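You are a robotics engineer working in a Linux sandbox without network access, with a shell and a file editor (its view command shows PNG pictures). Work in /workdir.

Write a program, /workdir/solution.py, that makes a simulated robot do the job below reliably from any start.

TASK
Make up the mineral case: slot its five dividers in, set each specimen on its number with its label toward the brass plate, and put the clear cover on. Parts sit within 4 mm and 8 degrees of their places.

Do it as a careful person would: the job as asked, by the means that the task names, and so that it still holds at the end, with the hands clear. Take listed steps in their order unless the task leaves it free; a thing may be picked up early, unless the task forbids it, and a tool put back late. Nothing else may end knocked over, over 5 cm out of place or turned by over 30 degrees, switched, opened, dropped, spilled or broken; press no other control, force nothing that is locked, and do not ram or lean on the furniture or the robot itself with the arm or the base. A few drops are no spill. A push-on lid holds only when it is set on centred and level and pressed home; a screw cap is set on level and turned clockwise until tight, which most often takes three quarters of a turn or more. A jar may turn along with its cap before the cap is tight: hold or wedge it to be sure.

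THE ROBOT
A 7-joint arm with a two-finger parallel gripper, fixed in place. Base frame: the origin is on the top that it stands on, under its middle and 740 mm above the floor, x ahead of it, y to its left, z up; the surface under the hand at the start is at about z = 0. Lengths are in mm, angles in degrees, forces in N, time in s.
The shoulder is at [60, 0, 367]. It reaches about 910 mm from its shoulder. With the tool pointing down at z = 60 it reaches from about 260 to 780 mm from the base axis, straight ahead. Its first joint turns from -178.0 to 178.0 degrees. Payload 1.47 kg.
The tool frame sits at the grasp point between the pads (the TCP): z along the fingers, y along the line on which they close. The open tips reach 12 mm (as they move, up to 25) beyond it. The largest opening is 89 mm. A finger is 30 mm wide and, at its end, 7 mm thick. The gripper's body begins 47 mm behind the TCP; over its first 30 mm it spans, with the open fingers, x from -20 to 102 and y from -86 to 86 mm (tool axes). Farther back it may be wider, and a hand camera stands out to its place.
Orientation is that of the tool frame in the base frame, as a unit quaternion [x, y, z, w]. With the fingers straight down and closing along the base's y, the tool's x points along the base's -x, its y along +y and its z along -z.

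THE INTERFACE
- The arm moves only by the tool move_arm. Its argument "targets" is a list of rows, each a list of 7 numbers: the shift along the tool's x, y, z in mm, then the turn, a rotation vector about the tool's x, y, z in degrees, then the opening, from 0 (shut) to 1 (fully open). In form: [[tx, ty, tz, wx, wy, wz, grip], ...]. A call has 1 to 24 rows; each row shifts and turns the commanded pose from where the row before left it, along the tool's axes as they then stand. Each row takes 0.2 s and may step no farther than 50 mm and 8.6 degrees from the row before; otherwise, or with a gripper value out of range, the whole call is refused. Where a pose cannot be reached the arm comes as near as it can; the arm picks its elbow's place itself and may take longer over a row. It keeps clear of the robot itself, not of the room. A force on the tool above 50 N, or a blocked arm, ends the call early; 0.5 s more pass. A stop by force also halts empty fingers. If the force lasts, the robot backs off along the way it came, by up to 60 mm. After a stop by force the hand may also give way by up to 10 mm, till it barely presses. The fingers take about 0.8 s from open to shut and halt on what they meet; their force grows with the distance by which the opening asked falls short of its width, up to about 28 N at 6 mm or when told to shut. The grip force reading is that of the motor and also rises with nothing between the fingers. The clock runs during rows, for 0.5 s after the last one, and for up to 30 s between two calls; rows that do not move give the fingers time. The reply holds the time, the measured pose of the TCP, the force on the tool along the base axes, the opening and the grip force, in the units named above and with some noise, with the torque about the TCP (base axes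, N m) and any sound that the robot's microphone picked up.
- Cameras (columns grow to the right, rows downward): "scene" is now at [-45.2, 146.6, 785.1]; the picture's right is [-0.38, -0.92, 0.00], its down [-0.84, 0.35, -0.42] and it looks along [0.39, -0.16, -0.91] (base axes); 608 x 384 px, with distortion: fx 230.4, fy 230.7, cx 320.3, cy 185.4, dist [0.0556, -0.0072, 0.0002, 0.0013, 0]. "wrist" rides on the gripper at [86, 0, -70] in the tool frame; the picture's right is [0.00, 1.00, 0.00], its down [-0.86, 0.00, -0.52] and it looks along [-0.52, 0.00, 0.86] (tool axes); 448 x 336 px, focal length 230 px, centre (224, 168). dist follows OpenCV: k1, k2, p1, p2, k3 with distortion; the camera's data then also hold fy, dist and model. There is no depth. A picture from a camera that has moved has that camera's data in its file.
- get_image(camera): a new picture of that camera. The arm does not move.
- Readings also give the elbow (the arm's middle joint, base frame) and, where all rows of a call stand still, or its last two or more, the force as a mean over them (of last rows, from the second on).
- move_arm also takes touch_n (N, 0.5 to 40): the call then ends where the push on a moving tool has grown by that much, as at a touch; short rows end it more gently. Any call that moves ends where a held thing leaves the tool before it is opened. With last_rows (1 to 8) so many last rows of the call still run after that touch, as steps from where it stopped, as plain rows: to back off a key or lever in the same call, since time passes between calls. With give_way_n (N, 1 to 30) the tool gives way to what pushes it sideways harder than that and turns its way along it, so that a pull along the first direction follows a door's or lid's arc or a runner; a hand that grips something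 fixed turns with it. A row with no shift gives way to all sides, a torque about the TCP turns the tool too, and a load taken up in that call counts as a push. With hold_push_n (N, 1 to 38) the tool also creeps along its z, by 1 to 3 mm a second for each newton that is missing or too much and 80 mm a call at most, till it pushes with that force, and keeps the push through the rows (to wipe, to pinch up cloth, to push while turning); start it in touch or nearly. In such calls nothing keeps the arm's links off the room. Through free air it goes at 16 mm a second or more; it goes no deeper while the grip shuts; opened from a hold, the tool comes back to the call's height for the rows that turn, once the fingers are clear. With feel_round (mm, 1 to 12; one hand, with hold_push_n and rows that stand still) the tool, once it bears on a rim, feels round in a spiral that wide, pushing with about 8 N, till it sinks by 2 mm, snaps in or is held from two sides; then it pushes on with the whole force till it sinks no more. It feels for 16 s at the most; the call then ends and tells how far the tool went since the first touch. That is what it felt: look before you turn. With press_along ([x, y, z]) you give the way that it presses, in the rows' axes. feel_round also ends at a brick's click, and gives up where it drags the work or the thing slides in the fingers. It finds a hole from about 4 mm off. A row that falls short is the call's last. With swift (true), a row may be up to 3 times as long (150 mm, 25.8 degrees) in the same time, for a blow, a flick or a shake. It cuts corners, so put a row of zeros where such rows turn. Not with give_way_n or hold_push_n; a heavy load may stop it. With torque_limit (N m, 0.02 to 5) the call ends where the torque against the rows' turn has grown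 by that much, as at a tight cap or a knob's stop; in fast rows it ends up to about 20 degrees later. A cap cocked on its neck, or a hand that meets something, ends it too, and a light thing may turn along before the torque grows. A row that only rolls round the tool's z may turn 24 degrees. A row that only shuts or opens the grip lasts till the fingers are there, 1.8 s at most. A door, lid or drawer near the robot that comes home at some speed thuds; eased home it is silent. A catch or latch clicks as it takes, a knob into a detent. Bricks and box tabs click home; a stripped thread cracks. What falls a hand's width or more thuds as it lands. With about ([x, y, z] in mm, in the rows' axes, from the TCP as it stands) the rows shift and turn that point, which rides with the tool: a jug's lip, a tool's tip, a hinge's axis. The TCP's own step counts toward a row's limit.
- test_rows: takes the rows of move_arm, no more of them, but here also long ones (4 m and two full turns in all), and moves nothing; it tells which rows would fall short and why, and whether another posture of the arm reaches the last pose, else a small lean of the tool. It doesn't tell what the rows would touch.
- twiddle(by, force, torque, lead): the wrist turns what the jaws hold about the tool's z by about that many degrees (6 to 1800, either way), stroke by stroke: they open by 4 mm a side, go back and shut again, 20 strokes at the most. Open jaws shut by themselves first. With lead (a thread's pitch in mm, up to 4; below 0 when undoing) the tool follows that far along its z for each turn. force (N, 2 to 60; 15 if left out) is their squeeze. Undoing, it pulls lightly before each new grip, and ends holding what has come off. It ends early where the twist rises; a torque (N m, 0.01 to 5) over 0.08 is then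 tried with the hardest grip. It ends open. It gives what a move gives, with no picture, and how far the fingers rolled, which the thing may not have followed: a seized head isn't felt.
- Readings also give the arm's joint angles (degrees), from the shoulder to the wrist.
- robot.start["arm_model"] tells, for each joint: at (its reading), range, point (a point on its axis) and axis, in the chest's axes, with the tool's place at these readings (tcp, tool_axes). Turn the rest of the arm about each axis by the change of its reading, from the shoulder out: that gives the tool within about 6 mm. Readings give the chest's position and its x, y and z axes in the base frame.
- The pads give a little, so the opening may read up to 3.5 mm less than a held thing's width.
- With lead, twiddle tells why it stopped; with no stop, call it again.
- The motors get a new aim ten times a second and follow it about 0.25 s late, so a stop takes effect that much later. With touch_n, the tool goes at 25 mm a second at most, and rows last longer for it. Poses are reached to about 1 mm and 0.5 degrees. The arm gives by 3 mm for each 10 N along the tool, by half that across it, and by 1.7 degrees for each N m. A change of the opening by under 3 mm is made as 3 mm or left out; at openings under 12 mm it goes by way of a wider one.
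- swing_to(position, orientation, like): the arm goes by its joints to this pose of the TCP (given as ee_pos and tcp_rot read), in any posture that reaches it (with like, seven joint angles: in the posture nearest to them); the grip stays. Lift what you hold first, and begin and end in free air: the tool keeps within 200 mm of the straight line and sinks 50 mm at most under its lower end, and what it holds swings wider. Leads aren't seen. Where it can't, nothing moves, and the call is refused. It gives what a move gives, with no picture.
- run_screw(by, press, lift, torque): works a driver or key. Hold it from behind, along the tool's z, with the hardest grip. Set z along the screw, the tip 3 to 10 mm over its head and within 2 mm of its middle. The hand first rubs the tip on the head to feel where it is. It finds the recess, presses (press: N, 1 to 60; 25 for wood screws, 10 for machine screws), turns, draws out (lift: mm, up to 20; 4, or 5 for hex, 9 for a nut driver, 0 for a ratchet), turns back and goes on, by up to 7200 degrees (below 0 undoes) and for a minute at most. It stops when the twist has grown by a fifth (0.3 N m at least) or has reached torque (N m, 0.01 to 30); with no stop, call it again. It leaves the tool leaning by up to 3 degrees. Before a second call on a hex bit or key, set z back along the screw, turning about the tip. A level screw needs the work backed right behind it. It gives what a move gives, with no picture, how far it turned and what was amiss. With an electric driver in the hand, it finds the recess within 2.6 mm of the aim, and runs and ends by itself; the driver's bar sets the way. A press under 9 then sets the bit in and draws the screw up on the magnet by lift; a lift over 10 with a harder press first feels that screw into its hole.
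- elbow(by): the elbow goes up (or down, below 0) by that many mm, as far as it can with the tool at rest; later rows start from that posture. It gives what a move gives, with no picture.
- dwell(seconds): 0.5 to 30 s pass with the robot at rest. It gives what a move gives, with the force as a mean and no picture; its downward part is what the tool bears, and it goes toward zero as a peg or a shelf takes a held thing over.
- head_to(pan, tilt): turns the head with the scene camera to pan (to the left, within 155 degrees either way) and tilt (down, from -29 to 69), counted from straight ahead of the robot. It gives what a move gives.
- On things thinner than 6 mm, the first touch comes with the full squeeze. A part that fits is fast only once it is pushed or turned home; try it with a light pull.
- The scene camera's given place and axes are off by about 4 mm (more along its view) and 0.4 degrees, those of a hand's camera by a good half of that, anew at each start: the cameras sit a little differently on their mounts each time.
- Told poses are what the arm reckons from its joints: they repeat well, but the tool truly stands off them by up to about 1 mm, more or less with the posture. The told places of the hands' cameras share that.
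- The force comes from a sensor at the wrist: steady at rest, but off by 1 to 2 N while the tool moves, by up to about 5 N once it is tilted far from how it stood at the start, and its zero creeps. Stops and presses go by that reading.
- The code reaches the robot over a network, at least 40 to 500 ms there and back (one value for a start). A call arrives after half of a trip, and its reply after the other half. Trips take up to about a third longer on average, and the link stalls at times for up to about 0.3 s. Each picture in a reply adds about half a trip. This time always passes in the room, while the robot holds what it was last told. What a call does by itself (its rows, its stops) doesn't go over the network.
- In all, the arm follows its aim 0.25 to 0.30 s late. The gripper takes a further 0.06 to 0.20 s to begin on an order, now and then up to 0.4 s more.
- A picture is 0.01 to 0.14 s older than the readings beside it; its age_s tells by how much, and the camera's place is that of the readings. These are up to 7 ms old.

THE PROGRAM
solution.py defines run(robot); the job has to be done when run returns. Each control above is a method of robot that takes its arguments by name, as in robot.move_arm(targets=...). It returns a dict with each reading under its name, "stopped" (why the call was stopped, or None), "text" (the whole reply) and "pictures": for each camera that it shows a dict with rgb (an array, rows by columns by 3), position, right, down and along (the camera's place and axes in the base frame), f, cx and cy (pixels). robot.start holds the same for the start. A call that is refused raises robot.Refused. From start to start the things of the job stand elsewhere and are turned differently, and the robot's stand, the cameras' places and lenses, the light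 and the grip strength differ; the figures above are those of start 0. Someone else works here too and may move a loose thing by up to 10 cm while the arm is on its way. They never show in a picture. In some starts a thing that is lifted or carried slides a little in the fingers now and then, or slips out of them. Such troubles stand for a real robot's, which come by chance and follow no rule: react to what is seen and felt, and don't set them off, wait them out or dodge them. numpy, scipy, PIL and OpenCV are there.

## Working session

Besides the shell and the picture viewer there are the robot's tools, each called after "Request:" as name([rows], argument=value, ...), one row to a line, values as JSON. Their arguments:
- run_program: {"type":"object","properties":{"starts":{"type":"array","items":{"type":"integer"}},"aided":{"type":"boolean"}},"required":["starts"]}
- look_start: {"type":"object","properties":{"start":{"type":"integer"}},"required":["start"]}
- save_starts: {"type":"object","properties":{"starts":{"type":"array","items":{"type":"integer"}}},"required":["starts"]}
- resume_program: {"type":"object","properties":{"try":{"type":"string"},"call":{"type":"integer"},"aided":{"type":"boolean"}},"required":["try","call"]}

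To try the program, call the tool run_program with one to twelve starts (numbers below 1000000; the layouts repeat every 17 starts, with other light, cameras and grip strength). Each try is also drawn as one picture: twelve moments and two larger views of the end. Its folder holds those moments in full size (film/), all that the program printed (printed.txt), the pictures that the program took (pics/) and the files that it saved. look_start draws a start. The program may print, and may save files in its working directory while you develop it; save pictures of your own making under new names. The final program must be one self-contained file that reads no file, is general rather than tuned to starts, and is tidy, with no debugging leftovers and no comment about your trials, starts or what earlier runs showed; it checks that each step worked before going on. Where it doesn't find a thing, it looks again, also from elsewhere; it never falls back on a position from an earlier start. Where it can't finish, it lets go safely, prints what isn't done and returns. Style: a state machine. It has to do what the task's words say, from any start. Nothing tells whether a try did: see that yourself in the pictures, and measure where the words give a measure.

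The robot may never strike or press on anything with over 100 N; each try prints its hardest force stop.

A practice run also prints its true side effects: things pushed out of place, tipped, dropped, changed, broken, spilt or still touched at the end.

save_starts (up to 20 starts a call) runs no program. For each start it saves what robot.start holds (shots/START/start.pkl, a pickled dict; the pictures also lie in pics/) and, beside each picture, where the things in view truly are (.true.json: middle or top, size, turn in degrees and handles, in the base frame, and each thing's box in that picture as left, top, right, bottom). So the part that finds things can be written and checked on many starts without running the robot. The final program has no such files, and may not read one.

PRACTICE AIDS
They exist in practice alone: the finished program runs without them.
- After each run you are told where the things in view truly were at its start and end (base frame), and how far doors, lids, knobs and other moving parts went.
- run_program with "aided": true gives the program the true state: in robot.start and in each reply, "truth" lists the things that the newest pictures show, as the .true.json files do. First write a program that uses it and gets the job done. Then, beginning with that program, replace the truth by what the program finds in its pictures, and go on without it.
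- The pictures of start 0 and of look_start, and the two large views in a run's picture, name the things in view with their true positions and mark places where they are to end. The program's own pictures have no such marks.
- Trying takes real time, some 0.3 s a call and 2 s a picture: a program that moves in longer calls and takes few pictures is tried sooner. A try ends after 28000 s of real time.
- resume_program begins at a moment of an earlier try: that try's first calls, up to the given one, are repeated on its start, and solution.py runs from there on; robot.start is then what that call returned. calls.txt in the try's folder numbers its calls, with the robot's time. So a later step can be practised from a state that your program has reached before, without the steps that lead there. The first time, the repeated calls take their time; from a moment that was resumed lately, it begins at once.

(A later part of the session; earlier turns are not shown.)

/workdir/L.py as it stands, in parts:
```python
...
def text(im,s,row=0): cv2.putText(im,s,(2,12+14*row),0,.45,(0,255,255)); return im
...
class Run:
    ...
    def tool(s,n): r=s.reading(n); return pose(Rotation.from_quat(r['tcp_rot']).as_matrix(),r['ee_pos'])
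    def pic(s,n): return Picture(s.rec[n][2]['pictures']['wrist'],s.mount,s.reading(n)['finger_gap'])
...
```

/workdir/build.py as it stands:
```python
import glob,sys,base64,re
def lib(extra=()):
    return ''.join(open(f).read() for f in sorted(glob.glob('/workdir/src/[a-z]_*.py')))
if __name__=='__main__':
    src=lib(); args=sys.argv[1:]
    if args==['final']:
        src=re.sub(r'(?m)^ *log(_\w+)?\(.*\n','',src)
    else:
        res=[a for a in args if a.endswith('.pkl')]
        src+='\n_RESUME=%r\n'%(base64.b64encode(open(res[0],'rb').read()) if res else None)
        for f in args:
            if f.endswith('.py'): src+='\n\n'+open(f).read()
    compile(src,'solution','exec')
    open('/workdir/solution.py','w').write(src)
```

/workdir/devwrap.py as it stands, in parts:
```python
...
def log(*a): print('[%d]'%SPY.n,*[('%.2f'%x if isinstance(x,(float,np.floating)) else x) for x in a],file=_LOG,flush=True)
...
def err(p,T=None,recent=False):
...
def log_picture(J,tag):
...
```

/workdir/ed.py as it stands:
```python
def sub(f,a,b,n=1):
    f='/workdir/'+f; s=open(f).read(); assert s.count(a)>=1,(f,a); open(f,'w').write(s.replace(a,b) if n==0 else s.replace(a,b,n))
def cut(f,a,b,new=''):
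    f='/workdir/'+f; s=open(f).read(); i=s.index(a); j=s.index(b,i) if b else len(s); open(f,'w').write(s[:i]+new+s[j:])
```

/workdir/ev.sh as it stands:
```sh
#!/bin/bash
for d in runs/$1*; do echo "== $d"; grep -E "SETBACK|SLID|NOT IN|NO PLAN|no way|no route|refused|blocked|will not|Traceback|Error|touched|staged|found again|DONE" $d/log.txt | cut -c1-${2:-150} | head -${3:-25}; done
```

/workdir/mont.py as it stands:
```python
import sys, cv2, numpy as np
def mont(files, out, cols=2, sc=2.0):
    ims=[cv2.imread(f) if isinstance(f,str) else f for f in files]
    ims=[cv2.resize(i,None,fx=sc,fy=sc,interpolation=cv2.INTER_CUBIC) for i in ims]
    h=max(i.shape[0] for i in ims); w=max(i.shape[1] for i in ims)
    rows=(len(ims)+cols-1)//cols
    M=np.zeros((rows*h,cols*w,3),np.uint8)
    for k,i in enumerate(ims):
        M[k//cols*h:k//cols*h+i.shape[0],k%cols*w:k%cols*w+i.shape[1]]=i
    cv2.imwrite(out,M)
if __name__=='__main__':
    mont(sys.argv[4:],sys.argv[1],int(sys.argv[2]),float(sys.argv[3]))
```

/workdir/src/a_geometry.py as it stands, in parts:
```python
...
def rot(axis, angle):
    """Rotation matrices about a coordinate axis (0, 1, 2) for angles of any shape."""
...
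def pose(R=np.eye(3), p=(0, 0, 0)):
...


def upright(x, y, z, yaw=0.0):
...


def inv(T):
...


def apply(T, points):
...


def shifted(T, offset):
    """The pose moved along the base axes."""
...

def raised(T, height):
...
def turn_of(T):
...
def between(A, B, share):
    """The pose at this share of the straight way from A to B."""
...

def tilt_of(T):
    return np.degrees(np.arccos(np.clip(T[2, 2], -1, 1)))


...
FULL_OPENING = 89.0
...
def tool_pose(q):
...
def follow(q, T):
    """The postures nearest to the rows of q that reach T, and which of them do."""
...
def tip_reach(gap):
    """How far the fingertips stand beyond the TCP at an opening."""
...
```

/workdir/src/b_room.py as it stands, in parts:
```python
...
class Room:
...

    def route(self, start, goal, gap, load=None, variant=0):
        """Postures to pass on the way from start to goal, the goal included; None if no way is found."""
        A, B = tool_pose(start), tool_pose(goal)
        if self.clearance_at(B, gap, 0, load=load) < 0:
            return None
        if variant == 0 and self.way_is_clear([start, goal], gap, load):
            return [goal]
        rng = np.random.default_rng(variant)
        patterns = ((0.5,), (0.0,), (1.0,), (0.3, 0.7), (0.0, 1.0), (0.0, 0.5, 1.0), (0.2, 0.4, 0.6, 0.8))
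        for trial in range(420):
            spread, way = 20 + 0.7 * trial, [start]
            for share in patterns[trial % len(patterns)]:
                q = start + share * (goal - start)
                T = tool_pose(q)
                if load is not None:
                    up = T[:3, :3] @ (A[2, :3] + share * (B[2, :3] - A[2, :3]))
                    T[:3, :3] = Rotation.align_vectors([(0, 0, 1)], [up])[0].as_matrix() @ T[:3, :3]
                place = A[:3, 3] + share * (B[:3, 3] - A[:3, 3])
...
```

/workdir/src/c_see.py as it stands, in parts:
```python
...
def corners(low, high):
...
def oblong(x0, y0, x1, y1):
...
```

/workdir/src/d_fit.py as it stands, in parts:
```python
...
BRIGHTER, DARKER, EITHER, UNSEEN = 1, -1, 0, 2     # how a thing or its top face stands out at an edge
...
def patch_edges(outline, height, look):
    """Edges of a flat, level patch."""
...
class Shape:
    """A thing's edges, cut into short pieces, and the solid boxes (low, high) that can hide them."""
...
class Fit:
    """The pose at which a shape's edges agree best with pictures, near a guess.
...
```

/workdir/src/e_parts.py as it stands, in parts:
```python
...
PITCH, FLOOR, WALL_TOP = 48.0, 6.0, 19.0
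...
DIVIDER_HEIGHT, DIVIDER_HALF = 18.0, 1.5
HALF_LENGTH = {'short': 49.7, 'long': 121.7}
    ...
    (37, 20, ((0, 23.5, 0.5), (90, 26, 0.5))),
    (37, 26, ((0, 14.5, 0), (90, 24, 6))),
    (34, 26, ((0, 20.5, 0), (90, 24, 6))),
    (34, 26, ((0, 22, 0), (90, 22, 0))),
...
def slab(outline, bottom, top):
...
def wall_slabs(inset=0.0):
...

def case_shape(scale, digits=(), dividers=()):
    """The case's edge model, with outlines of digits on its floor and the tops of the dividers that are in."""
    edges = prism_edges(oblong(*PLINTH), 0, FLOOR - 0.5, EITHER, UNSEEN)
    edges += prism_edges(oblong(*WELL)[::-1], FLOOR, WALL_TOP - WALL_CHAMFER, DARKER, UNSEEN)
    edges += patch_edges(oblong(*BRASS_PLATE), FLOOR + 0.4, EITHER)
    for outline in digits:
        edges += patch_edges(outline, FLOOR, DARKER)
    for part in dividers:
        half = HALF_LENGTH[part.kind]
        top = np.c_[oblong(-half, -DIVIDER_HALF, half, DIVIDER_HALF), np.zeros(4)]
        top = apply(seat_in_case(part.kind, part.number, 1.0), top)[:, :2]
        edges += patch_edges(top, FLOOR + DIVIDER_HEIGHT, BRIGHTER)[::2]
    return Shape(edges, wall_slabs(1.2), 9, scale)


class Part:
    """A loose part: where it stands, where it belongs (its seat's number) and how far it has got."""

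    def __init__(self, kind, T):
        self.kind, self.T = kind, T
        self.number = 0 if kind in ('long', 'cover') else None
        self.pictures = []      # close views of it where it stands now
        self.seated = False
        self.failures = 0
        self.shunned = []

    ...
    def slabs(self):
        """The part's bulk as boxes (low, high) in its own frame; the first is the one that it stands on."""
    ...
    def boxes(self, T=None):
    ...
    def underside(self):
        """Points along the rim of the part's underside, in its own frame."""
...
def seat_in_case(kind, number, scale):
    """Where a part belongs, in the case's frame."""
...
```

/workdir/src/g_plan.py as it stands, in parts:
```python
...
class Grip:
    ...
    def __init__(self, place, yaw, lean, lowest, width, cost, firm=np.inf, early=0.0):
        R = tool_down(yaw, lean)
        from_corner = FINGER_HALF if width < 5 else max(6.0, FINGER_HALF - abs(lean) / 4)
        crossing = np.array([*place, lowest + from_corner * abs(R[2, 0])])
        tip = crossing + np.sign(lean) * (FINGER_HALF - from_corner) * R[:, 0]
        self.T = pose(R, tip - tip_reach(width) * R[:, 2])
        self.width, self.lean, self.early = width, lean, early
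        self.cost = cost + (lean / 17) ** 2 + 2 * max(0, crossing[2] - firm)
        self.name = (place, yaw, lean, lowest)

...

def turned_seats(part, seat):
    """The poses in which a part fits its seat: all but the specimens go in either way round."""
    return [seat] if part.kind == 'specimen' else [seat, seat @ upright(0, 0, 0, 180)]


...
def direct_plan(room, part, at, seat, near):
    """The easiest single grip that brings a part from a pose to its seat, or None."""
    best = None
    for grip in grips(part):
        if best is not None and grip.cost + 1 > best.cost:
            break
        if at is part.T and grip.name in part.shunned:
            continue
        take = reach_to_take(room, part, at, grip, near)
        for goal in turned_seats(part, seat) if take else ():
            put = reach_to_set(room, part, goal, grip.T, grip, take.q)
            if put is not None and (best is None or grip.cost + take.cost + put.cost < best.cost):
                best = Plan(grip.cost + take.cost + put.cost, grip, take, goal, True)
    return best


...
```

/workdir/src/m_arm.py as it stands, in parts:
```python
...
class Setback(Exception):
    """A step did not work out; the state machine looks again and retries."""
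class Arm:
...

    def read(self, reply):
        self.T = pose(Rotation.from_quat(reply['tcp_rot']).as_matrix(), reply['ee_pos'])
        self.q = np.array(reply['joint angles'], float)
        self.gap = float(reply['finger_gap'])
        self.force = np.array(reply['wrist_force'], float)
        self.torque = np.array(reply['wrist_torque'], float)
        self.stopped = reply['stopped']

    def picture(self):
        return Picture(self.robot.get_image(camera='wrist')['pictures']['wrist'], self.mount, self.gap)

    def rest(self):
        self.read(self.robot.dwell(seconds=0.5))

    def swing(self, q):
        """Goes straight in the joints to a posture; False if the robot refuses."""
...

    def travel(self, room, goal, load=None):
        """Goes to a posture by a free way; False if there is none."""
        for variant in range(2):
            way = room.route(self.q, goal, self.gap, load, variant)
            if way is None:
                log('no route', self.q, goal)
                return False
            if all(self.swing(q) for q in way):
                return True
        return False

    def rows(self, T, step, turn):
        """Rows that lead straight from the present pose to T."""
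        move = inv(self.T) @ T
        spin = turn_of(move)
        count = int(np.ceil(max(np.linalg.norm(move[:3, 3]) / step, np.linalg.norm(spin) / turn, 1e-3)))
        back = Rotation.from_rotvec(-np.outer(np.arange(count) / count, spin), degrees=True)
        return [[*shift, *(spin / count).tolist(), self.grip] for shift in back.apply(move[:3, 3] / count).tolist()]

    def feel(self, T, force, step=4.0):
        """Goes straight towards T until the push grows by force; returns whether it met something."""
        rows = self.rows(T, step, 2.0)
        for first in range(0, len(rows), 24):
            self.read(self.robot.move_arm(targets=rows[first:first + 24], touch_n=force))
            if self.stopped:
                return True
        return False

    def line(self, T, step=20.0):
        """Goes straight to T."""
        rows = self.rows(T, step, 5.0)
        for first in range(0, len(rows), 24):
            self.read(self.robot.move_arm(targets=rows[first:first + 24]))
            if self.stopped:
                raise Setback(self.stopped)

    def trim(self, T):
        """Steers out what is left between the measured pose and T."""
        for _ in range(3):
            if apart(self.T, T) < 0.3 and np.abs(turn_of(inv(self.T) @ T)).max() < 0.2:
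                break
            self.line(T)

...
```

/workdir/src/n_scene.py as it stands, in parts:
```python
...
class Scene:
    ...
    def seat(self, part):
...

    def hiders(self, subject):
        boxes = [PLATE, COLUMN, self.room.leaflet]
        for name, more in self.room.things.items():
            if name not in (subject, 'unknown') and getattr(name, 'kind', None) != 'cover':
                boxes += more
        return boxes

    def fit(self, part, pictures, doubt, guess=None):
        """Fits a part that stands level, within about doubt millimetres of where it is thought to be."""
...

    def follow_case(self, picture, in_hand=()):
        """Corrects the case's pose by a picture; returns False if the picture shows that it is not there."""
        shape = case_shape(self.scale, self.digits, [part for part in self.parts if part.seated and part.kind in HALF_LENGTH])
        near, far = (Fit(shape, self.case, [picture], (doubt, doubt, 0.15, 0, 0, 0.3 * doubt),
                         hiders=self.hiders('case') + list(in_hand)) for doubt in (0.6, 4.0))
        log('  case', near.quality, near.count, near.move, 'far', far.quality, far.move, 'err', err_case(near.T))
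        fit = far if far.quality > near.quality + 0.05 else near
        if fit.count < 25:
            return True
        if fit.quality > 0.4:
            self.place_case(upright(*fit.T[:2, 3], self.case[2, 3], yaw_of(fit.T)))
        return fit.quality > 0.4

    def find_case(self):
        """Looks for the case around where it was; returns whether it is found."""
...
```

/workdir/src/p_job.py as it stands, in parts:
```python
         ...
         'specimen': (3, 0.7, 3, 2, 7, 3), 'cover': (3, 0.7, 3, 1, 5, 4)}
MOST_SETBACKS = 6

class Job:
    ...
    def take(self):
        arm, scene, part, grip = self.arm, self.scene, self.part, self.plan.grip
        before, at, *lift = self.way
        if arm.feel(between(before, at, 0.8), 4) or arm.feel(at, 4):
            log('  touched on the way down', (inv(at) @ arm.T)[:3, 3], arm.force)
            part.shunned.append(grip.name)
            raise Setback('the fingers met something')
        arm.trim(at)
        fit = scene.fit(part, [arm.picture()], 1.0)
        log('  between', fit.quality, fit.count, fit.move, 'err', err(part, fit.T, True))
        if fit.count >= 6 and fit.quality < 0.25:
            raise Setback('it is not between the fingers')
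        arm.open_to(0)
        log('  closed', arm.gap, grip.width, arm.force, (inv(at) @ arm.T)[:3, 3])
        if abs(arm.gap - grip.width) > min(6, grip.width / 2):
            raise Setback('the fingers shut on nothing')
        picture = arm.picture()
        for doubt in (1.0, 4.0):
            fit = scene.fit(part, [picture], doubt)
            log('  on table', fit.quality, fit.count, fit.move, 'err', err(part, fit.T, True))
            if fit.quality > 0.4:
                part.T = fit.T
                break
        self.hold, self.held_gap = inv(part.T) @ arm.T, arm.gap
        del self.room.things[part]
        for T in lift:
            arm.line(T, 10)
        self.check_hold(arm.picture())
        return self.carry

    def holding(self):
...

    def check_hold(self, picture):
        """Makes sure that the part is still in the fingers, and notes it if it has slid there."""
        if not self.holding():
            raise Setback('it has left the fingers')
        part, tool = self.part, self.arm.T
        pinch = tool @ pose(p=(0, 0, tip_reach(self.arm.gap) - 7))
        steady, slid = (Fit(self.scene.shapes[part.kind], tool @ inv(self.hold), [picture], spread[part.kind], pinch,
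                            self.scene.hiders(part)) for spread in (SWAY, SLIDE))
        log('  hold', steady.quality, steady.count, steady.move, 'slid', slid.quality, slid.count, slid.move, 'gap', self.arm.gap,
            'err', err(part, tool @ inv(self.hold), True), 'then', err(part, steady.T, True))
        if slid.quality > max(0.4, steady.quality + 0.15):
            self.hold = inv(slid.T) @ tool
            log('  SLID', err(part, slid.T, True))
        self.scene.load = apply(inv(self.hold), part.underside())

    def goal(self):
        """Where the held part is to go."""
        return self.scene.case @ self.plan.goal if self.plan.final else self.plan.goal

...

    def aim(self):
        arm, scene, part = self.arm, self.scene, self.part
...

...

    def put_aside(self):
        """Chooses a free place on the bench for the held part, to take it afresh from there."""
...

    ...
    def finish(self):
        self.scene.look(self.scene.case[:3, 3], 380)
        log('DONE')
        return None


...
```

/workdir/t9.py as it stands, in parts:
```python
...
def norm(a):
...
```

View /workdir/view/a.png

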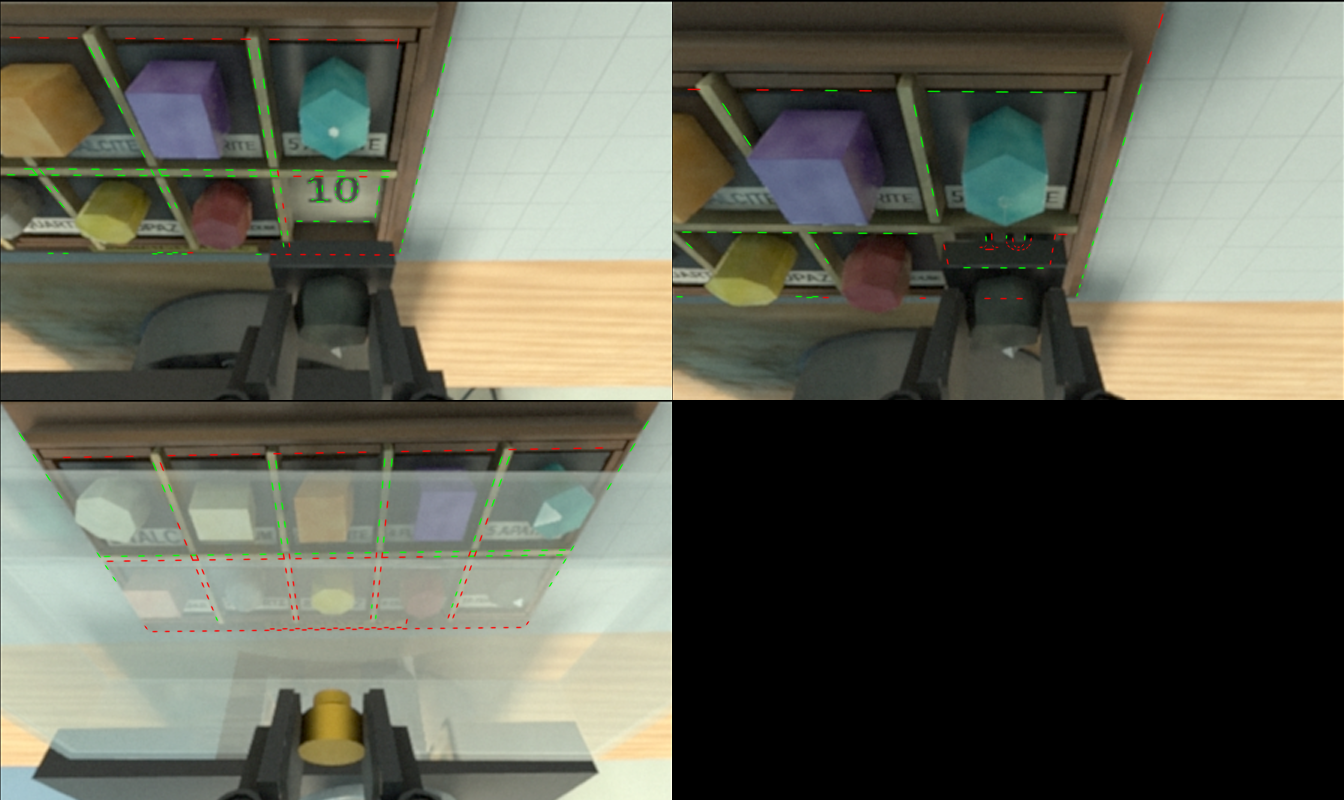

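```bash
cd /workdir && python3 - <<'E'
from ed import *
# arm
cut('src/m_arm.py',"    def read(self, reply):","    def picture(self):",'''    def read(self, reply, expected=None):
        """Takes in a reply. aim is the pose that the arm is thought to be holding, about which it sticks and slips."""
        self.T = pose(Rotation.from_quat(reply['tcp_rot']).as_matrix(), reply['ee_pos'])
        self.q = np.array(reply['joint angles'], float)
        self.gap = float(reply['finger_gap'])
        self.force = np.array(reply['wrist_force'], float)
        self.stopped = reply['stopped']
        self.aim = self.T if expected is None or self.stopped else between(self.T, expected, 0.5)

''')
cut('src/m_arm.py',"    def rest(self):","    def travel(self",'''    def swing(self, q, halvings=2):
        """Goes straight in the joints to a posture, in shorter legs if need be; False if the robot refuses."""
        T = tool_pose(q)
        try:
            self.read(self.robot.swing_to(position=T[:3, 3].tolist(), like=q.tolist(),
                                          orientation=Rotation.from_matrix(T[:3, :3]).as_quat().tolist()))
        except self.robot.Refused:
            log('refused', self.q, q, halvings)
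            return halvings > 0 and self.swing((self.q + q) / 2, halvings - 1) and self.swing(q, halvings - 1)
        if self.stopped:
            raise Setback(self.stopped)
        return True

''')
cut('src/m_arm.py',"    def rows(self",None,'''    def rows(self, T, step, turn):
        """Rows that lead straight to T."""
        move = inv(self.aim) @ T
        spin = turn_of(move)
        count = int(np.ceil(max(np.linalg.norm(move[:3, 3]) / step, np.linalg.norm(spin) / turn, 1e-3)))
        back = Rotation.from_rotvec(-np.outer(np.arange(count) / count, spin), degrees=True)
        return [[*shift, *(spin / count).tolist(), self.grip] for shift in back.apply(move[:3, 3] / count).tolist()]

    def go(self, T, step, turn, **options):
        rows, start = self.rows(T, step, turn), self.aim
        for first in range(0, len(rows), 24):
            reply = self.robot.move_arm(targets=rows[first:first + 24], **options)
            self.read(reply, between(start, T, min(1, (first + 24) / len(rows))))
            if self.stopped:
                break

    def feel(self, T, force, step=4.0):
        """Goes straight towards T until the push grows by force; returns whether it met something."""
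        self.go(T, step, 2.0, touch_n=force)
        return bool(self.stopped)

    def line(self, T, step=20.0):
        """Goes straight to T."""
        self.go(T, step, 5.0)
        if self.stopped:
            raise Setback(self.stopped)

    def open_to(self, gap):
        self.grip = float(np.clip(gap / FULL_OPENING, 0, 1))
        self.read(self.robot.move_arm(targets=[[0, 0, 0, 0, 0, 0, self.grip]]), self.aim)
''')
sub('src/p_job.py',"        arm.trim(at)\n","")
cut('src/p_job.py',"ENTRY = ","MOST_SETBACKS",'''RIM = {'short': 13.0, 'long': 18.0, 'specimen': 18.0, 'cover': 13.0}     # heights over a seat at which a part may catch
HOME = {'short': 7.5, 'long': 6.0, 'specimen': 10.5, 'cover': 7.5}       # ... and below which it is in
NUDGES = ((0, 0), (1.2, 0), (-1.2, 0), (0, 1.1), (0, -1.1), (2.4, 0), (-2.4, 0), (0, 0),
          (1.4, 1.3), (-1.4, -1.3), (1.4, -1.3), (-1.4, 1.3), (3.6, 0), (-3.6, 0), (0, 2.3), (0, -2.3))
# How far a held part may be from where it was gripped, along and about the pads' width, the closing line and the upright.
SWAY = {'short': (0.3, 0.4, 0.3, 0.4, 0.4, 0.4), 'long': (0.3, 0.4, 0.3, 0.4, 0.3, 0.3),
        'specimen': (0.3, 0.7, 0.3, 0.7, 0.6, 1.2), 'cover': (0.5, 0.5, 0.5, 0.5, 0.5, 0.5)}
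SLIDE = {'short': (0.8, 0.4, 3, 0.5, 3, 0.5), 'long': (0.8, 0.4, 3, 0.5, 3, 0.5),
         'specimen': (0.8, 0.7, 2.5, 1.5, 3, 2), 'cover': (1, 0.7, 3, 1, 4, 3)}
''')
sub('src/p_job.py',"MOST_SETBACKS = 6","MOST_SETBACKS = 12")
cut('src/p_job.py',"        part, tool = self.part, self.arm.T\n","    def goal(self)",'''        part, tool = self.part, self.arm.T
        pinch = upright(*apply(tool, (0, 0, tip_reach(self.arm.gap) - 7)), closing_yaw(tool))
        steady, slid = (Fit(self.scene.shapes[part.kind], tool @ inv(self.gripped), [picture], spread[part.kind], pinch,
                            self.scene.hiders(part)) for spread in (SWAY, SLIDE))
        log('  hold', steady.quality, steady.count, steady.move, 'slid', slid.quality, slid.count, slid.move, 'gap', self.arm.gap, 'err', err(part, tool @ inv(self.gripped), True), 'then', err(part, steady.T, True), 'or', err(part, slid.T, True))
        if slid.quality > max(0.4, steady.quality + 0.1) and slid.move[2] < 1.5:
            self.hold = self.gripped = inv(slid.T) @ tool
            log('  SLID', slid.move, err(part, slid.T, True))
        elif steady.quality > 0.4:
            self.hold = inv(steady.T) @ tool
        self.scene.load = apply(inv(self.hold), part.underside())

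''')
sub('src/p_job.py',"        self.hold, self.held_gap = inv(part.T) @ arm.T, arm.gap\n","        self.hold = self.gripped = inv(part.T) @ arm.T\n        self.held_gap = arm.gap\n")
sub('src/a_geometry.py',"def tilt_of(T):",'''def closing_yaw(tool):
    """The turn of a tool's closing line from the base's y."""
    return np.degrees(np.arctan2(-tool[0, 1], tool[1, 1]))


def tilt_of(T):''')
cut('src/p_job.py',"    def aim(self):","    def put_aside",'''    def sight(self):
        """Checks the held part and the case in one picture; returns whether the case is where it was."""
        picture = self.arm.picture()
        self.check_hold(picture)
        return not self.plan.final or self.scene.follow_case(picture, self.part, self.arm.T @ inv(self.hold))

    def aim(self):
        if self.sight():
            return self.set_down
        if not self.scene.find_case():
            raise Setback('the case is gone')
        return self.carry

    def set_down(self):
        arm, part, plan = self.arm, self.part, self.plan
        rim = RIM[part.kind] if plan.final else 6
        for nudge in NUDGES:
            T = shifted(self.goal() @ self.hold, rot(2, closing_yaw(arm.T)) @ (*nudge, 0))
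            arm.line(raised(T, arm.aim[2, 3] - T[2, 3]))
            for height, force, step in ((rim + 5, 4, 4.0), (rim - 4, 3, 0.8), (plan.final * plan.grip.early or -2.5, 4, 1.5)):
                if arm.feel(raised(T, height), force, step):
                    break
            short = arm.T[2, 3] - T[2, 3]
            log('  down', nudge, (inv(self.goal()) @ arm.T @ inv(self.hold))[:3, 3], arm.force, arm.gap)
            if not self.holding():
                raise Setback('it has left the fingers')
            if short < HOME[part.kind]:
                return self.let_go
            log_picture(self, 'blocked')
            arm.line(raised(arm.T, max(rim - short, 0) + 22), 10)
            self.sight()
        arm.line(raised(arm.T, self.hover - arm.T[2, 3]))
        log('it will not go in')
        return self.put_aside

''')
cut('src/n_scene.py',"    def follow_case(","        log('  case'",'''    def follow_case(self, picture, held=None, at=None):
        """Corrects the case's pose by a picture; returns False if the picture shows that it is not there.

        held is a part in the hand, and at its pose.
        """
        dividers = [part for part in self.parts if part.seated and part.kind in HALF_LENGTH]
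        veiled = any(part.kind == 'cover' and (part.seated or part is held) for part in self.parts)
        shape = case_shape(self.scale, self.digits, dividers, veiled)
        hiders = self.hiders('case', *dividers) + (held.boxes(at) if held and not veiled else [])
        near, far = (Fit(shape, self.case, [picture], (doubt, doubt, 0.15, 0, 0, 0.3 * doubt), hiders=hiders)
                     for doubt in (0.6, 4.0))
''')
sub('src/n_scene.py',"    def hiders(self, subject):","    def hiders(self, *subjects):")
sub('src/n_scene.py',"name not in (subject, 'unknown')","name not in (*subjects, 'unknown')")
sub('src/e_parts.py',"def case_shape(scale, digits=(), dividers=()):","def case_shape(scale, digits=(), dividers=(), veiled=False):")
cut('src/e_parts.py',"    for part in dividers:","\n\nclass Part",'''    solids = wall_slabs(1.2)
    for part in dividers:
        x, y, _ = apply(seat_in_case(part.kind, part.number, 1.0), corners(*part.slabs()[0])).T
        outline = x.min(), y.min(), x.max(), y.max()
        edges += patch_edges(oblong(*outline), FLOOR + DIVIDER_HEIGHT, BRIGHTER)[part.kind == 'short'::2]
        solids.append(slab(outline, FLOOR, FLOOR + DIVIDER_HEIGHT))
    return Shape(edges, solids, 9, scale, contrast=0.03 if veiled else 0.07)
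''')
# planner: verify the carry
sub('src/g_plan.py',"""            if put is not None and (best is None or grip.cost + take.cost + put.cost < best.cost):
                best =""","""            if put is None or (best is not None and grip.cost + take.cost + put.cost >= best.cost):
                continue
            if can_carry(room, part, grip, take, put):
                best =""")
sub('src/g_plan.py',"def turned_seats(",'''def can_carry(room, part, grip, take, put):
    """Whether the part can be kept upright on the way, which is in doubt where the forearm has to roll far."""
    lifted = follow(take.q, take.poses[-1])[0][0]
    load = apply(inv(grip.T), part.underside())
    return abs(lifted[4] - put.q[4]) < 90 or room.route(lifted, put.q, grip.width, load, trials=40) is not None


def turned_seats(''')
sub('src/b_room.py',"load=None, variant=0):","load=None, variant=0, trials=420):")
sub('src/b_room.py',"for trial in range(420):","for trial in range(trials):")
sub('src/g_plan.py',"self.cost = cost + (lean / 17) ** 2 +","self.cost = cost + ((lean - 3) / 17) ** 2 +")
E
grep -n "trim\|torque\|\.rest(" src/[a-z]_*.py; python3 build.py devwrap.py
```

```text
(no output)
```

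Request:
run_program(starts=[103,107,108], aided=true)

```text
start 103: the program ran to its end; ended at 635 s after 391 calls; force stops 0; side effects: none; picture: runs/024_start103/film.png
truly, at the start (base frame, mm): mineral case middle [257.0, -208.0, 2.0], turned -89.0 degrees; short divider middle [420.0, -83.0, 2.0], turned -15.0 degrees; short divider middle [432.0, -183.0, 2.0], turned 1.0 degrees; short divider middle [424.0, -261.0, 2.0], turned -2.0 degrees; short divider middle [435.0, -303.0, 2.0], turned 1.0 degrees; long divider middle [355.0, -215.0, 2.0], turned -89.0 degrees; talc specimen middle [168.0, -421.0, 11.0], turned -14.0 degrees; gypsum specimen middle [371.0, 131.0, 11.0], turned 92.0 degrees; calcite specimen middle [173.0, -570.0, 10.0], turned -110.0 degrees; fluorite specimen middle [341.0, 322.0, 10.0], turned 69.0 degrees; apatite specimen middle [200.0, 17.0, 11.0], turned 176.0 degrees; feldspar specimen middle [393.0, -376.0, 11.0], turned 83.0 degrees; quartz specimen middle [382.0, 25.0, 12.0], turned 62.0 degrees; topaz specimen middle [416.0, 238.0, 12.0], turned 140.0 degrees; corundum specimen middle [300.0, 1.0, 11.0], turned -78.0 degrees; diamond specimen middle [517.0, 71.0, 9.0], turned -5.0 degrees
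truly, at the end (base frame, mm): mineral case middle [257.0, -208.0, 2.0], turned -89.0 degrees; short divider middle [261.0, -136.0, 8.0], turned 1.0 degrees; short divider middle [262.0, -184.0, 8.0], turned 1.0 degrees; short divider middle [263.0, -232.0, 8.0], turned 1.0 degrees; short divider middle [264.0, -280.0, 8.0], turned 1.0 degrees; long divider middle [263.0, -208.0, 8.0], turned -89.0 degrees; talc specimen middle [284.0, -112.0, 17.0], turned -89.0 degrees; gypsum specimen middle [286.0, -161.0, 17.0], turned -89.0 degrees; calcite specimen middle [288.0, -208.0, 16.0], turned -89.0 degrees; fluorite specimen middle [288.0, -255.0, 16.0], turned -89.0 degrees; apatite specimen middle [289.0, -302.0, 17.0], turned -89.0 degrees; feldspar specimen middle [238.0, -112.0, 17.0], turned -89.0 degrees; quartz specimen middle [237.0, -160.0, 18.0], turned -89.0 degrees; topaz specimen middle [239.0, -208.0, 18.0], turned -89.0 degrees; corundum specimen middle [240.0, -257.0, 17.0], turned -89.0 degrees; diamond specimen middle [240.0, -305.0, 15.0], turned -88.0 degrees

start 107: the program ran to its end; ended at 870 s after 542 calls; force stops 0; side effects: none; picture: runs/024_start107/film.png
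truly, at the start (base frame, mm): mineral case middle [321.0, -166.0, 8.0], turned -45.0 degrees; short divider middle [433.0, 33.0, 8.0], turned 31.0 degrees; short divider middle [464.0, -18.0, 8.0], turned 31.0 degrees; short divider middle [495.0, -69.0, 8.0], turned 31.0 degrees; short divider middle [527.0, -120.0, 8.0], turned 31.0 degrees; long divider middle [413.0, -84.0, 8.0], turned -59.0 degrees; talc specimen middle [496.0, -501.0, 17.0], turned 147.0 degrees; gypsum specimen middle [214.0, 24.0, 17.0], turned 83.0 degrees; calcite specimen middle [575.0, -191.0, 16.0], turned -18.0 degrees; fluorite specimen middle [381.0, 258.0, 16.0], turned 44.0 degrees; apatite specimen middle [400.0, 65.0, 17.0], turned 128.0 degrees; feldspar specimen middle [377.0, -502.0, 17.0], turned 96.0 degrees; quartz specimen middle [363.0, 156.0, 18.0], turned -60.0 degrees; topaz specimen middle [157.0, -40.0, 18.0], turned -154.0 degrees; corundum specimen middle [297.0, 56.0, 17.0], turned -136.0 degrees; diamond specimen middle [183.0, 107.0, 16.0], turned 80.0 degrees
truly, at the end (base frame, mm): mineral case middle [321.0, -166.0, 8.0], turned -45.0 degrees; short divider middle [376.0, -213.0, 14.0], turned 45.0 degrees; short divider middle [275.0, -112.0, 14.0], turned 45.0 degrees; short divider middle [308.0, -146.0, 14.0], turned 45.0 degrees; short divider middle [342.0, -179.0, 14.0], turned 45.0 degrees; long divider middle [325.0, -162.0, 14.0], turned -45.0 degrees; talc specimen middle [275.0, -78.0, 23.0], turned -46.0 degrees; gypsum specimen middle [309.0, -111.0, 23.0], turned -45.0 degrees; calcite specimen middle [342.0, -146.0, 22.0], turned -45.0 degrees; fluorite specimen middle [376.0, -180.0, 22.0], turned -45.0 degrees; apatite specimen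 middle [410.0, -213.0, 23.0], turned -45.0 degrees; feldspar specimen middle [242.0, -112.0, 23.0], turned -46.0 degrees; quartz specimen middle [276.0, -145.0, 24.0], turned -45.0 degrees; topaz specimen middle [309.0, -179.0, 24.0], turned -45.0 degrees; corundum specimen middle [342.0, -213.0, 23.0], turned -44.0 degrees; diamond specimen middle [377.0, -246.0, 22.0], turned -45.0 degrees

start 108: the program ran to its end; ended at 657 s after 397 calls; force stops 0; side effects: none; picture: runs/024_start108/film.png
truly, at the start (base frame, mm): mineral case middle [238.0, 83.0, 5.0], turned -89.0 degrees; short divider middle [396.0, 231.0, 4.0], turned 15.0 degrees; short divider middle [431.0, 86.0, 4.0], turned -6.0 degrees; short divider middle [416.0, 36.0, 4.0], turned 13.0 degrees; short divider middle [430.0, -55.0, 4.0], turned -10.0 degrees; long divider middle [343.0, 80.0, 4.0], turned -89.0 degrees; talc specimen middle [258.0, -140.0, 13.0], turned -112.0 degrees; gypsum specimen middle [354.0, 400.0, 14.0], turned 7.0 degrees; calcite specimen middle [238.0, -278.0, 12.0], turned -11.0 degrees; fluorite specimen middle [222.0, 458.0, 12.0], turned -97.0 degrees; apatite specimen middle [271.0, 343.0, 14.0], turned 145.0 degrees; quartz specimen middle [488.0, 451.0, 15.0], turned -10.0 degrees; topaz specimen middle [394.0, 304.0, 14.0], turned 144.0 degrees; corundum specimen middle [78.0, 236.0, 13.0], turned 79.0 degrees; diamond specimen middle [450.0, 537.0, 12.0], turned -172.0 degrees; case cover middle [402.0, -230.0, 28.0], turned -99.0 degrees
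truly, at the end (base frame, mm): mineral case middle [238.0, 83.0, 5.0], turned -89.0 degrees; short divider middle [243.0, 156.0, 10.0], turned 1.0 degrees; short divider middle [244.0, 59.0, 10.0], turned 1.0 degrees; short divider middle [243.0, 108.0, 10.0], turned 1.0 degrees; short divider middle [245.0, 12.0, 10.0], turned 1.0 degrees; long divider middle [244.0, 84.0, 10.0], turned -89.0 degrees; talc specimen middle [267.0, 180.0, 19.0], turned -89.0 degrees; gypsum specimen middle [268.0, 131.0, 20.0], turned -89.0 degrees; calcite specimen middle [268.0, 84.0, 18.0], turned -89.0 degrees; fluorite specimen middle [269.0, 36.0, 18.0], turned -89.0 degrees; apatite specimen middle [269.0, -13.0, 20.0], turned -89.0 degrees; feldspar specimen middle [218.0, 179.0, 20.0], turned -89.0 degrees; quartz specimen middle [220.0, 132.0, 21.0], turned -90.0 degrees; topaz specimen middle [220.0, 84.0, 20.0], turned -89.0 degrees; corundum specimen middle [222.0, 35.0, 19.0], turned -90.0 degrees; diamond specimen middle [222.0, -13.0, 18.0], turned -90.0 degrees
```

```bash
cd /workdir; ./ev.sh 024 140 30
```

```text
== runs/024_start103
[147]   blocked err [-0.2  0.6 -0.5  0.4  0.   0. ]
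[154]   blocked err [-0.3  0.7 -0.7  0.4  0.   0. ]
[334]   SLID [-1.5 -0.   1.1  0.  -3.8  0.1] [-0.5  0.2  1.3 -0.1  3.8  0. ]
[356]   SLID [-1.6  0.1  0.5 -0.1 -3.8 -0.7] [ 0.5  0.1  1.5 -0.1  3.5  1. ]
[391] DONE
== runs/024_start107
[150]   blocked err [ 0.7  0.  -0.1 -0.1  0.1  0. ]
[198]   blocked err [ 1.9  1.  -1.8  7.2  0.2  6. ]
[205]   blocked err [ 2.4  0.8 -1.4  6.8  0.   6. ]
[211]   blocked err [ 2.8  0.7 -1.4  6.9  0.2  6. ]
[217]   blocked err [ 2.5  1.1 -1.6  6.9  0.1  6. ]
[223]   blocked err [ 2.2  1.1 -1.7  6.8  0.3  6. ]
[230]   blocked err [ 3.   0.1 -1.2  7.1  0.1  6. ]
[236]   blocked err [ 2.1  1.2 -1.4  6.8  0.1  6. ]
[242]   blocked err [ 2.7  0.2 -1.5  7.1  0.3  6. ]
[249]   blocked err [ 2.5  0.7 -2.2  7.3  0.2  6. ]
[255]   blocked err [ 2.2  0.8 -1.3  7.1  0.5  6. ]
[262]   blocked err [ 2.3  0.4 -1.2  8.   0.3  6. ]
[268]   blocked err [ 2.3  0.1 -1.4  7.2  0.2  6. ]
[275]   blocked err [ 2.   0.3 -1.3  8.   0.2  7. ]
[281]   blocked err [ 2.2  0.7 -1.8  7.3  0.4  6. ]
[287]   blocked err [ 2.4  1.  -1.7  7.1  0.2  6. ]
[293]   blocked err [ 3.   0.  -2.2  7.9  0.1  6. ]
[296] it will not go in
[305]   staged 0.64 52 [-1.8 -2.   0.   0.  -0.  -7.3] err [ 0.4 -0.   0.6 -0.3  0.   0. ]
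[314] SETBACK stopped in row 5: the held thing left the tool; the commanded pose is now the measured one [ 576.2 -186.6   81. ]
[322]   found again True specimen 3 (calcite) [ 571.6 -182.4   -0.9] [-0.4 -0.4  0.1 -0.   0.   0. ]
[440]   staged 0.57 53 [ 0.1  0.7  0.3 -0.   0.   0.3] err [-0.9  0.   0.1  0.3  0.   0. ]
[542] DONE
== runs/024_start108
[243]   SLID [-1.4  0.3  1.2  0.1 -3.7 -0.1] [ 0.  -0.4  1.9 -0.4  3.7  0. ]
[273]   staged 0.67 52 [-0.2 -0.7  0.4  0.  -0.  -0. ] err [ 0.5  0.2 -0.2 -0.   0.   0. ]
[397] DONE
```

```bash
cd /workdir && awk -F'[][]' '$2>=178 && $2<=200' runs/024_start107/log.txt | cut -c1-200 | grep -v -E "STATE|case"; grep -E "^\[(334|356)\] +hold" runs/024_start103/log.txt | cut -c1-150;  awk -F'[][]' '$2>=128 && $2<=165' runs/024_start103/log.txt | grep -E "plan|down" | cut -c1-100; awk -F'[][]' '$2>=130 && $2<=165' runs/024_start107/log.txt | grep -E "plan| down" | cut -c1-100; cat > v3.py <<'E'
from L import *
ims=[]; crop='-c' in sys.argv
for a in sys.argv[1:]:
    if a=='-c': continue
    if 'start' in a: R=Run(a); continue
    im=np.uint8(255*(R.pic(int(a)).rgb[:,:,::-1]/255)**.75)
    if crop: im=cv2.resize(im[120:250,159:289],None,fx=2.5,fy=2.5,interpolation=cv2.INTER_CUBIC)
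    ims.append(text(im.copy(),a))
mont(ims,'view/a.png',4 if crop else 3,1)
E
```

```text
[179]   down (0, 0) [ 0.4 -0.2  0.5] [-0.4 -0.5  1.3] 23.50
[182]   seat specimen 1 (talc) 0.85 15 [-0.1 -0.2  0.1 -0.   0.  -0.1] 0 err [-1.  -0.1  0.6  0.8  0.   0. ]
[182] plan specimen 2 (gypsum) ((0, 5.0), 90, -20, 15.0) 13.13 True
[185]   standoff 0.62 53 [0.5 0.4 0.1 0.  0.  0.1] err [-0.8 -0.3  0.6 -0.4  0.   0. ]
[188]   between 0.57 42 [ 0.3 -0.2  0.   0.  -0.  -0.1] err [-0.5 -0.1  0.6 -0.4  0.   0. ]
[189]   closed 23.50 24 [ 0.1 -0.2  2.7] [ 0.2 -0.5 -0.5]
[190]   on table 0.42 41 [-0.1  1.5  0.2  0.  -0.   7.1] err [-2.3  0.8 -1.4  6.7  0.   6. ]
[192]   hold 0.52 41 [ 0.4 -0.7  0.2 -0.2 -1.4 -0.2] slid 0.56 41 [ 0.7 -1.   0.1 -1.1 -3.2 -1.4] gap 23.50 err [-2.2  0.6 -1.6  6.7  0.6  6. ] then [-2.7  1.4 -1.5  6.5  1.8  6. ] or [-3.3  1.8 -1.7 
[194]   hold 0.59 41 [ 0.  -0.1  0.1 -0.4 -1.1  0.2] slid 0.62 41 [-0.2 -0.2  0.5 -1.  -2.7 -0.8] gap 23.50 err [ 2.   0.8 -1.4  6.4  0.4  6. ] then [ 2.3  0.8 -1.4  6.6  1.6  6. ] or [ 2.4  0.8 -1.2 
[197]   down (0, 0) [ 0.2  0.  15.6] [0.4 0.  0.4] 23.50
[198]   blocked err [ 1.9  1.  -1.8  7.2  0.2  6. ]
[200]   hold 0.61 41 [-0.  -0.8 -0.1 -0.2 -1.2  0.2] slid 0.63 41 [-0.1 -0.9  0.2 -0.9 -2.4 -0.8] gap 23.50 err [ 1.6  1.  -1.1  7.   1.2  6. ] then [ 2.2  0.5 -1.3  7.2  0.   6. ] or [ 2.3  0.5 -1.1 
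[334]   hold 0.67 20 [-0.2 -0.   0.   0.  -1.1  0. ] slid 0.78 20 [-1.5 -0.   1.1  0.  -3.8  0.1] gap 21.60 err [-1.5 -0.1 -0.1 -0.2  0.1  0. ] then [
[356]   hold 0.70 18 [-0.6  0.  -0.3  0.  -1.2 -0.5] slid 0.81 18 [-1.6  0.1  0.5 -0.1 -3.8 -0.7] gap 28.10 err [-0.6  0.1  0.7  0.6  0.4  1. ] then [
[130] plan a long divider ((0, 0), 180, 0, 8) 0.99 True
[142] STATE set_down a long divider
[146]   down (0, 0) [-0.3 -0.4  7.1] [-0.5  0.3 -0.3] 2.70
[153]   down (1.2, 0) [-1.  -0.1  6.9] [-0.4  0.1 -0.2] 2.70
[160]   down (-1.2, 0) [ 0.9 -0.4 -0.2] [-0.3  0.  -0.3] 2.70
[130]   down (0, 0) [-0.2  0.6  0.1] [-0.2 -0.1  0.3] 2.80
[133] plan a long divider ((0, 0), 0, 0, 8) 0.95 True
[149]   down (0, 0) [-0.9 -0.3  6.8] [-0.3  0.   0.6] 2.80
[156]   down (1.2, 0) [ 1.2  0.3 -0.4] [ 1.1 -1.1  0.4] 2.80
[163] plan specimen 1 (talc) ((0, 5.0), 0, 10, 15.0) 4.66 True
```

```bash
cd /workdir && python3 v3.py -c 024_start107 188 190 192 194 024_start103 332 334 354 356; cp view/a.png view/b.png; python3 v3.py 024_start103 133 147 163
```

```text
(no output)
```

View /workdir/view/b.png

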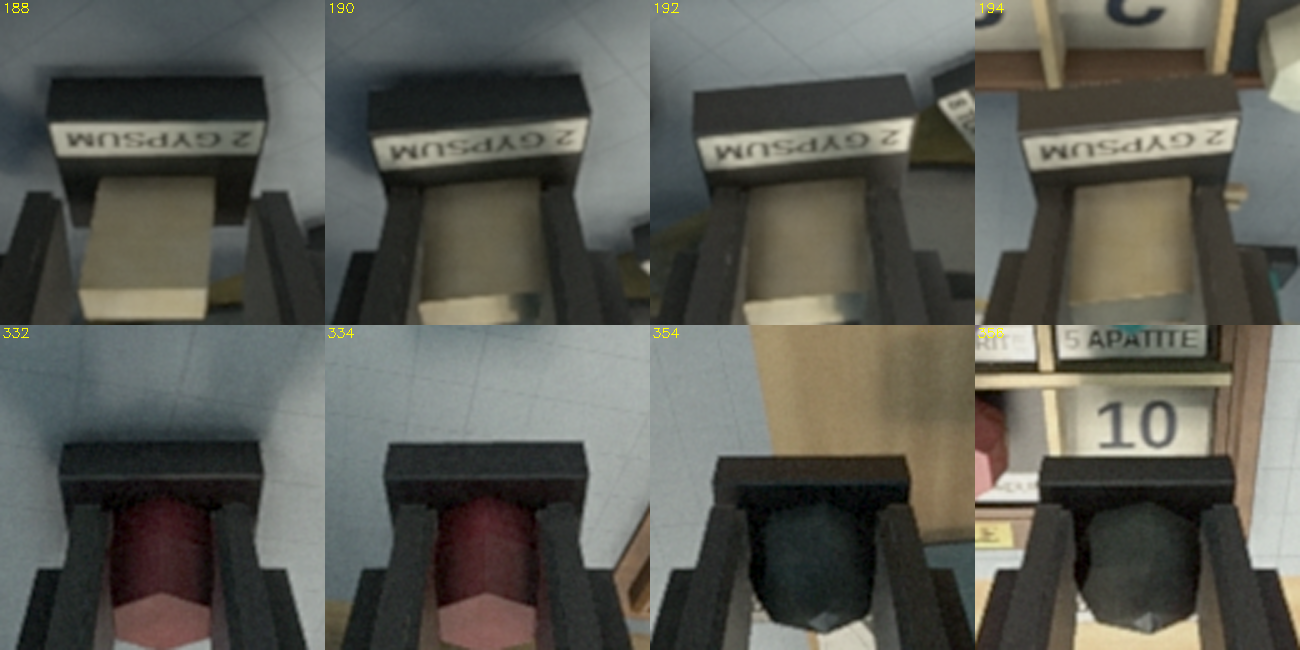

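View /workdir/view/a.png

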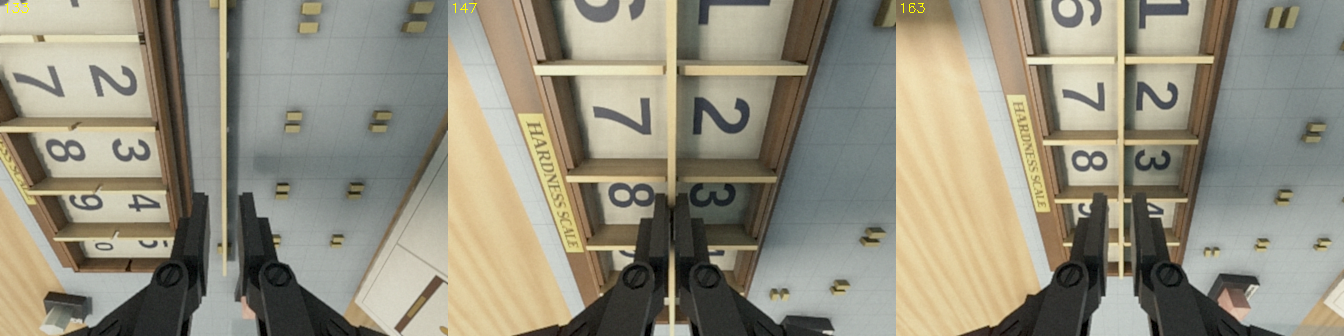

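```bash
cd /workdir && python3 - <<'E'
from ed import *
sub('src/e_parts.py',"((0, 14.5, 0), (90, 24, 6))","((0, 14.5, 0),)")
sub('src/e_parts.py',"((0, 20.5, 0), (90, 24, 6))","((0, 20.5, 0),)")
sub('src/p_job.py',"'long': 6.0,","'long': 5.0,")
sub('src/p_job.py',"if slid.quality > max(0.4, steady.quality + 0.1) and slid.move[2] < 1.5:","if slid.quality > max(0.4, steady.quality + (0.08 if slid.move[2] < -1.5 else 0.18)):")
cut('src/p_job.py',"        for doubt in (1.0, 4.0):","        self.hold = self.gripped",'''        level = scene.fit(part, [picture], 1.0)
        turned = self.fit_held(part.T, picture, SETTLE)
        log('  on table', level.quality, level.count, level.move, 'turned', turned.quality, turned.move, 'err', err(part, level.T, True), 'or', err(part, turned.T, True))
        if max(level.quality, turned.quality) > 0.4:
            part.T = turned.T if turned.quality > level.quality + 0.16 else level.T
''')
cut('src/p_job.py',"        pinch = upright(","        log('  hold'","        steady, slid = (self.fit_held(tool @ inv(self.gripped), picture, spread) for spread in (SWAY, SLIDE))\n")
sub('src/p_job.py',"    def check_hold(self",'''    def fit_held(self, guess, picture, spread):
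        tool, part = self.arm.T, self.part
        pinch = upright(*apply(tool, (0, 0, tip_reach(self.arm.gap) - 7)), closing_yaw(tool))
        return Fit(self.scene.shapes[part.kind], guess, [picture], spread[part.kind], pinch, self.scene.hiders(part))

    def check_hold(self''')
sub('src/p_job.py',"MOST_SETBACKS = 12","""SETTLE = {'short': (0.5, 1, 0.2, 0.2, 0.2, 2), 'long': (0.5, 1, 0.2, 0.2, 0.2, 1),
          'specimen': (1.5, 1.5, 0.5, 5, 1.5, 8), 'cover': (1.5, 1.5, 0.3, 0.3, 0.3, 1.5)}
MOST_SETBACKS = 12""")
sub('src/p_job.py',"        log('DONE')\n","        log('DONE', log_end(self.scene))\n")
open('devwrap.py','a').write('''
def log_end(S):
    out=[]
    for p in S.parts:
        e=err(p,S.seat(p),True)
        if e is None: out.append(str(p)+' unseen')
        elif p.kind=='cover' or np.linalg.norm(e[:3])>2.8 or abs(e[3])>4 or e[5]>2: out.append((str(p),np.round(e,1).tolist()))
    return out
''')
E
python3 build.py devwrap.py
```

```text
(no output)
```

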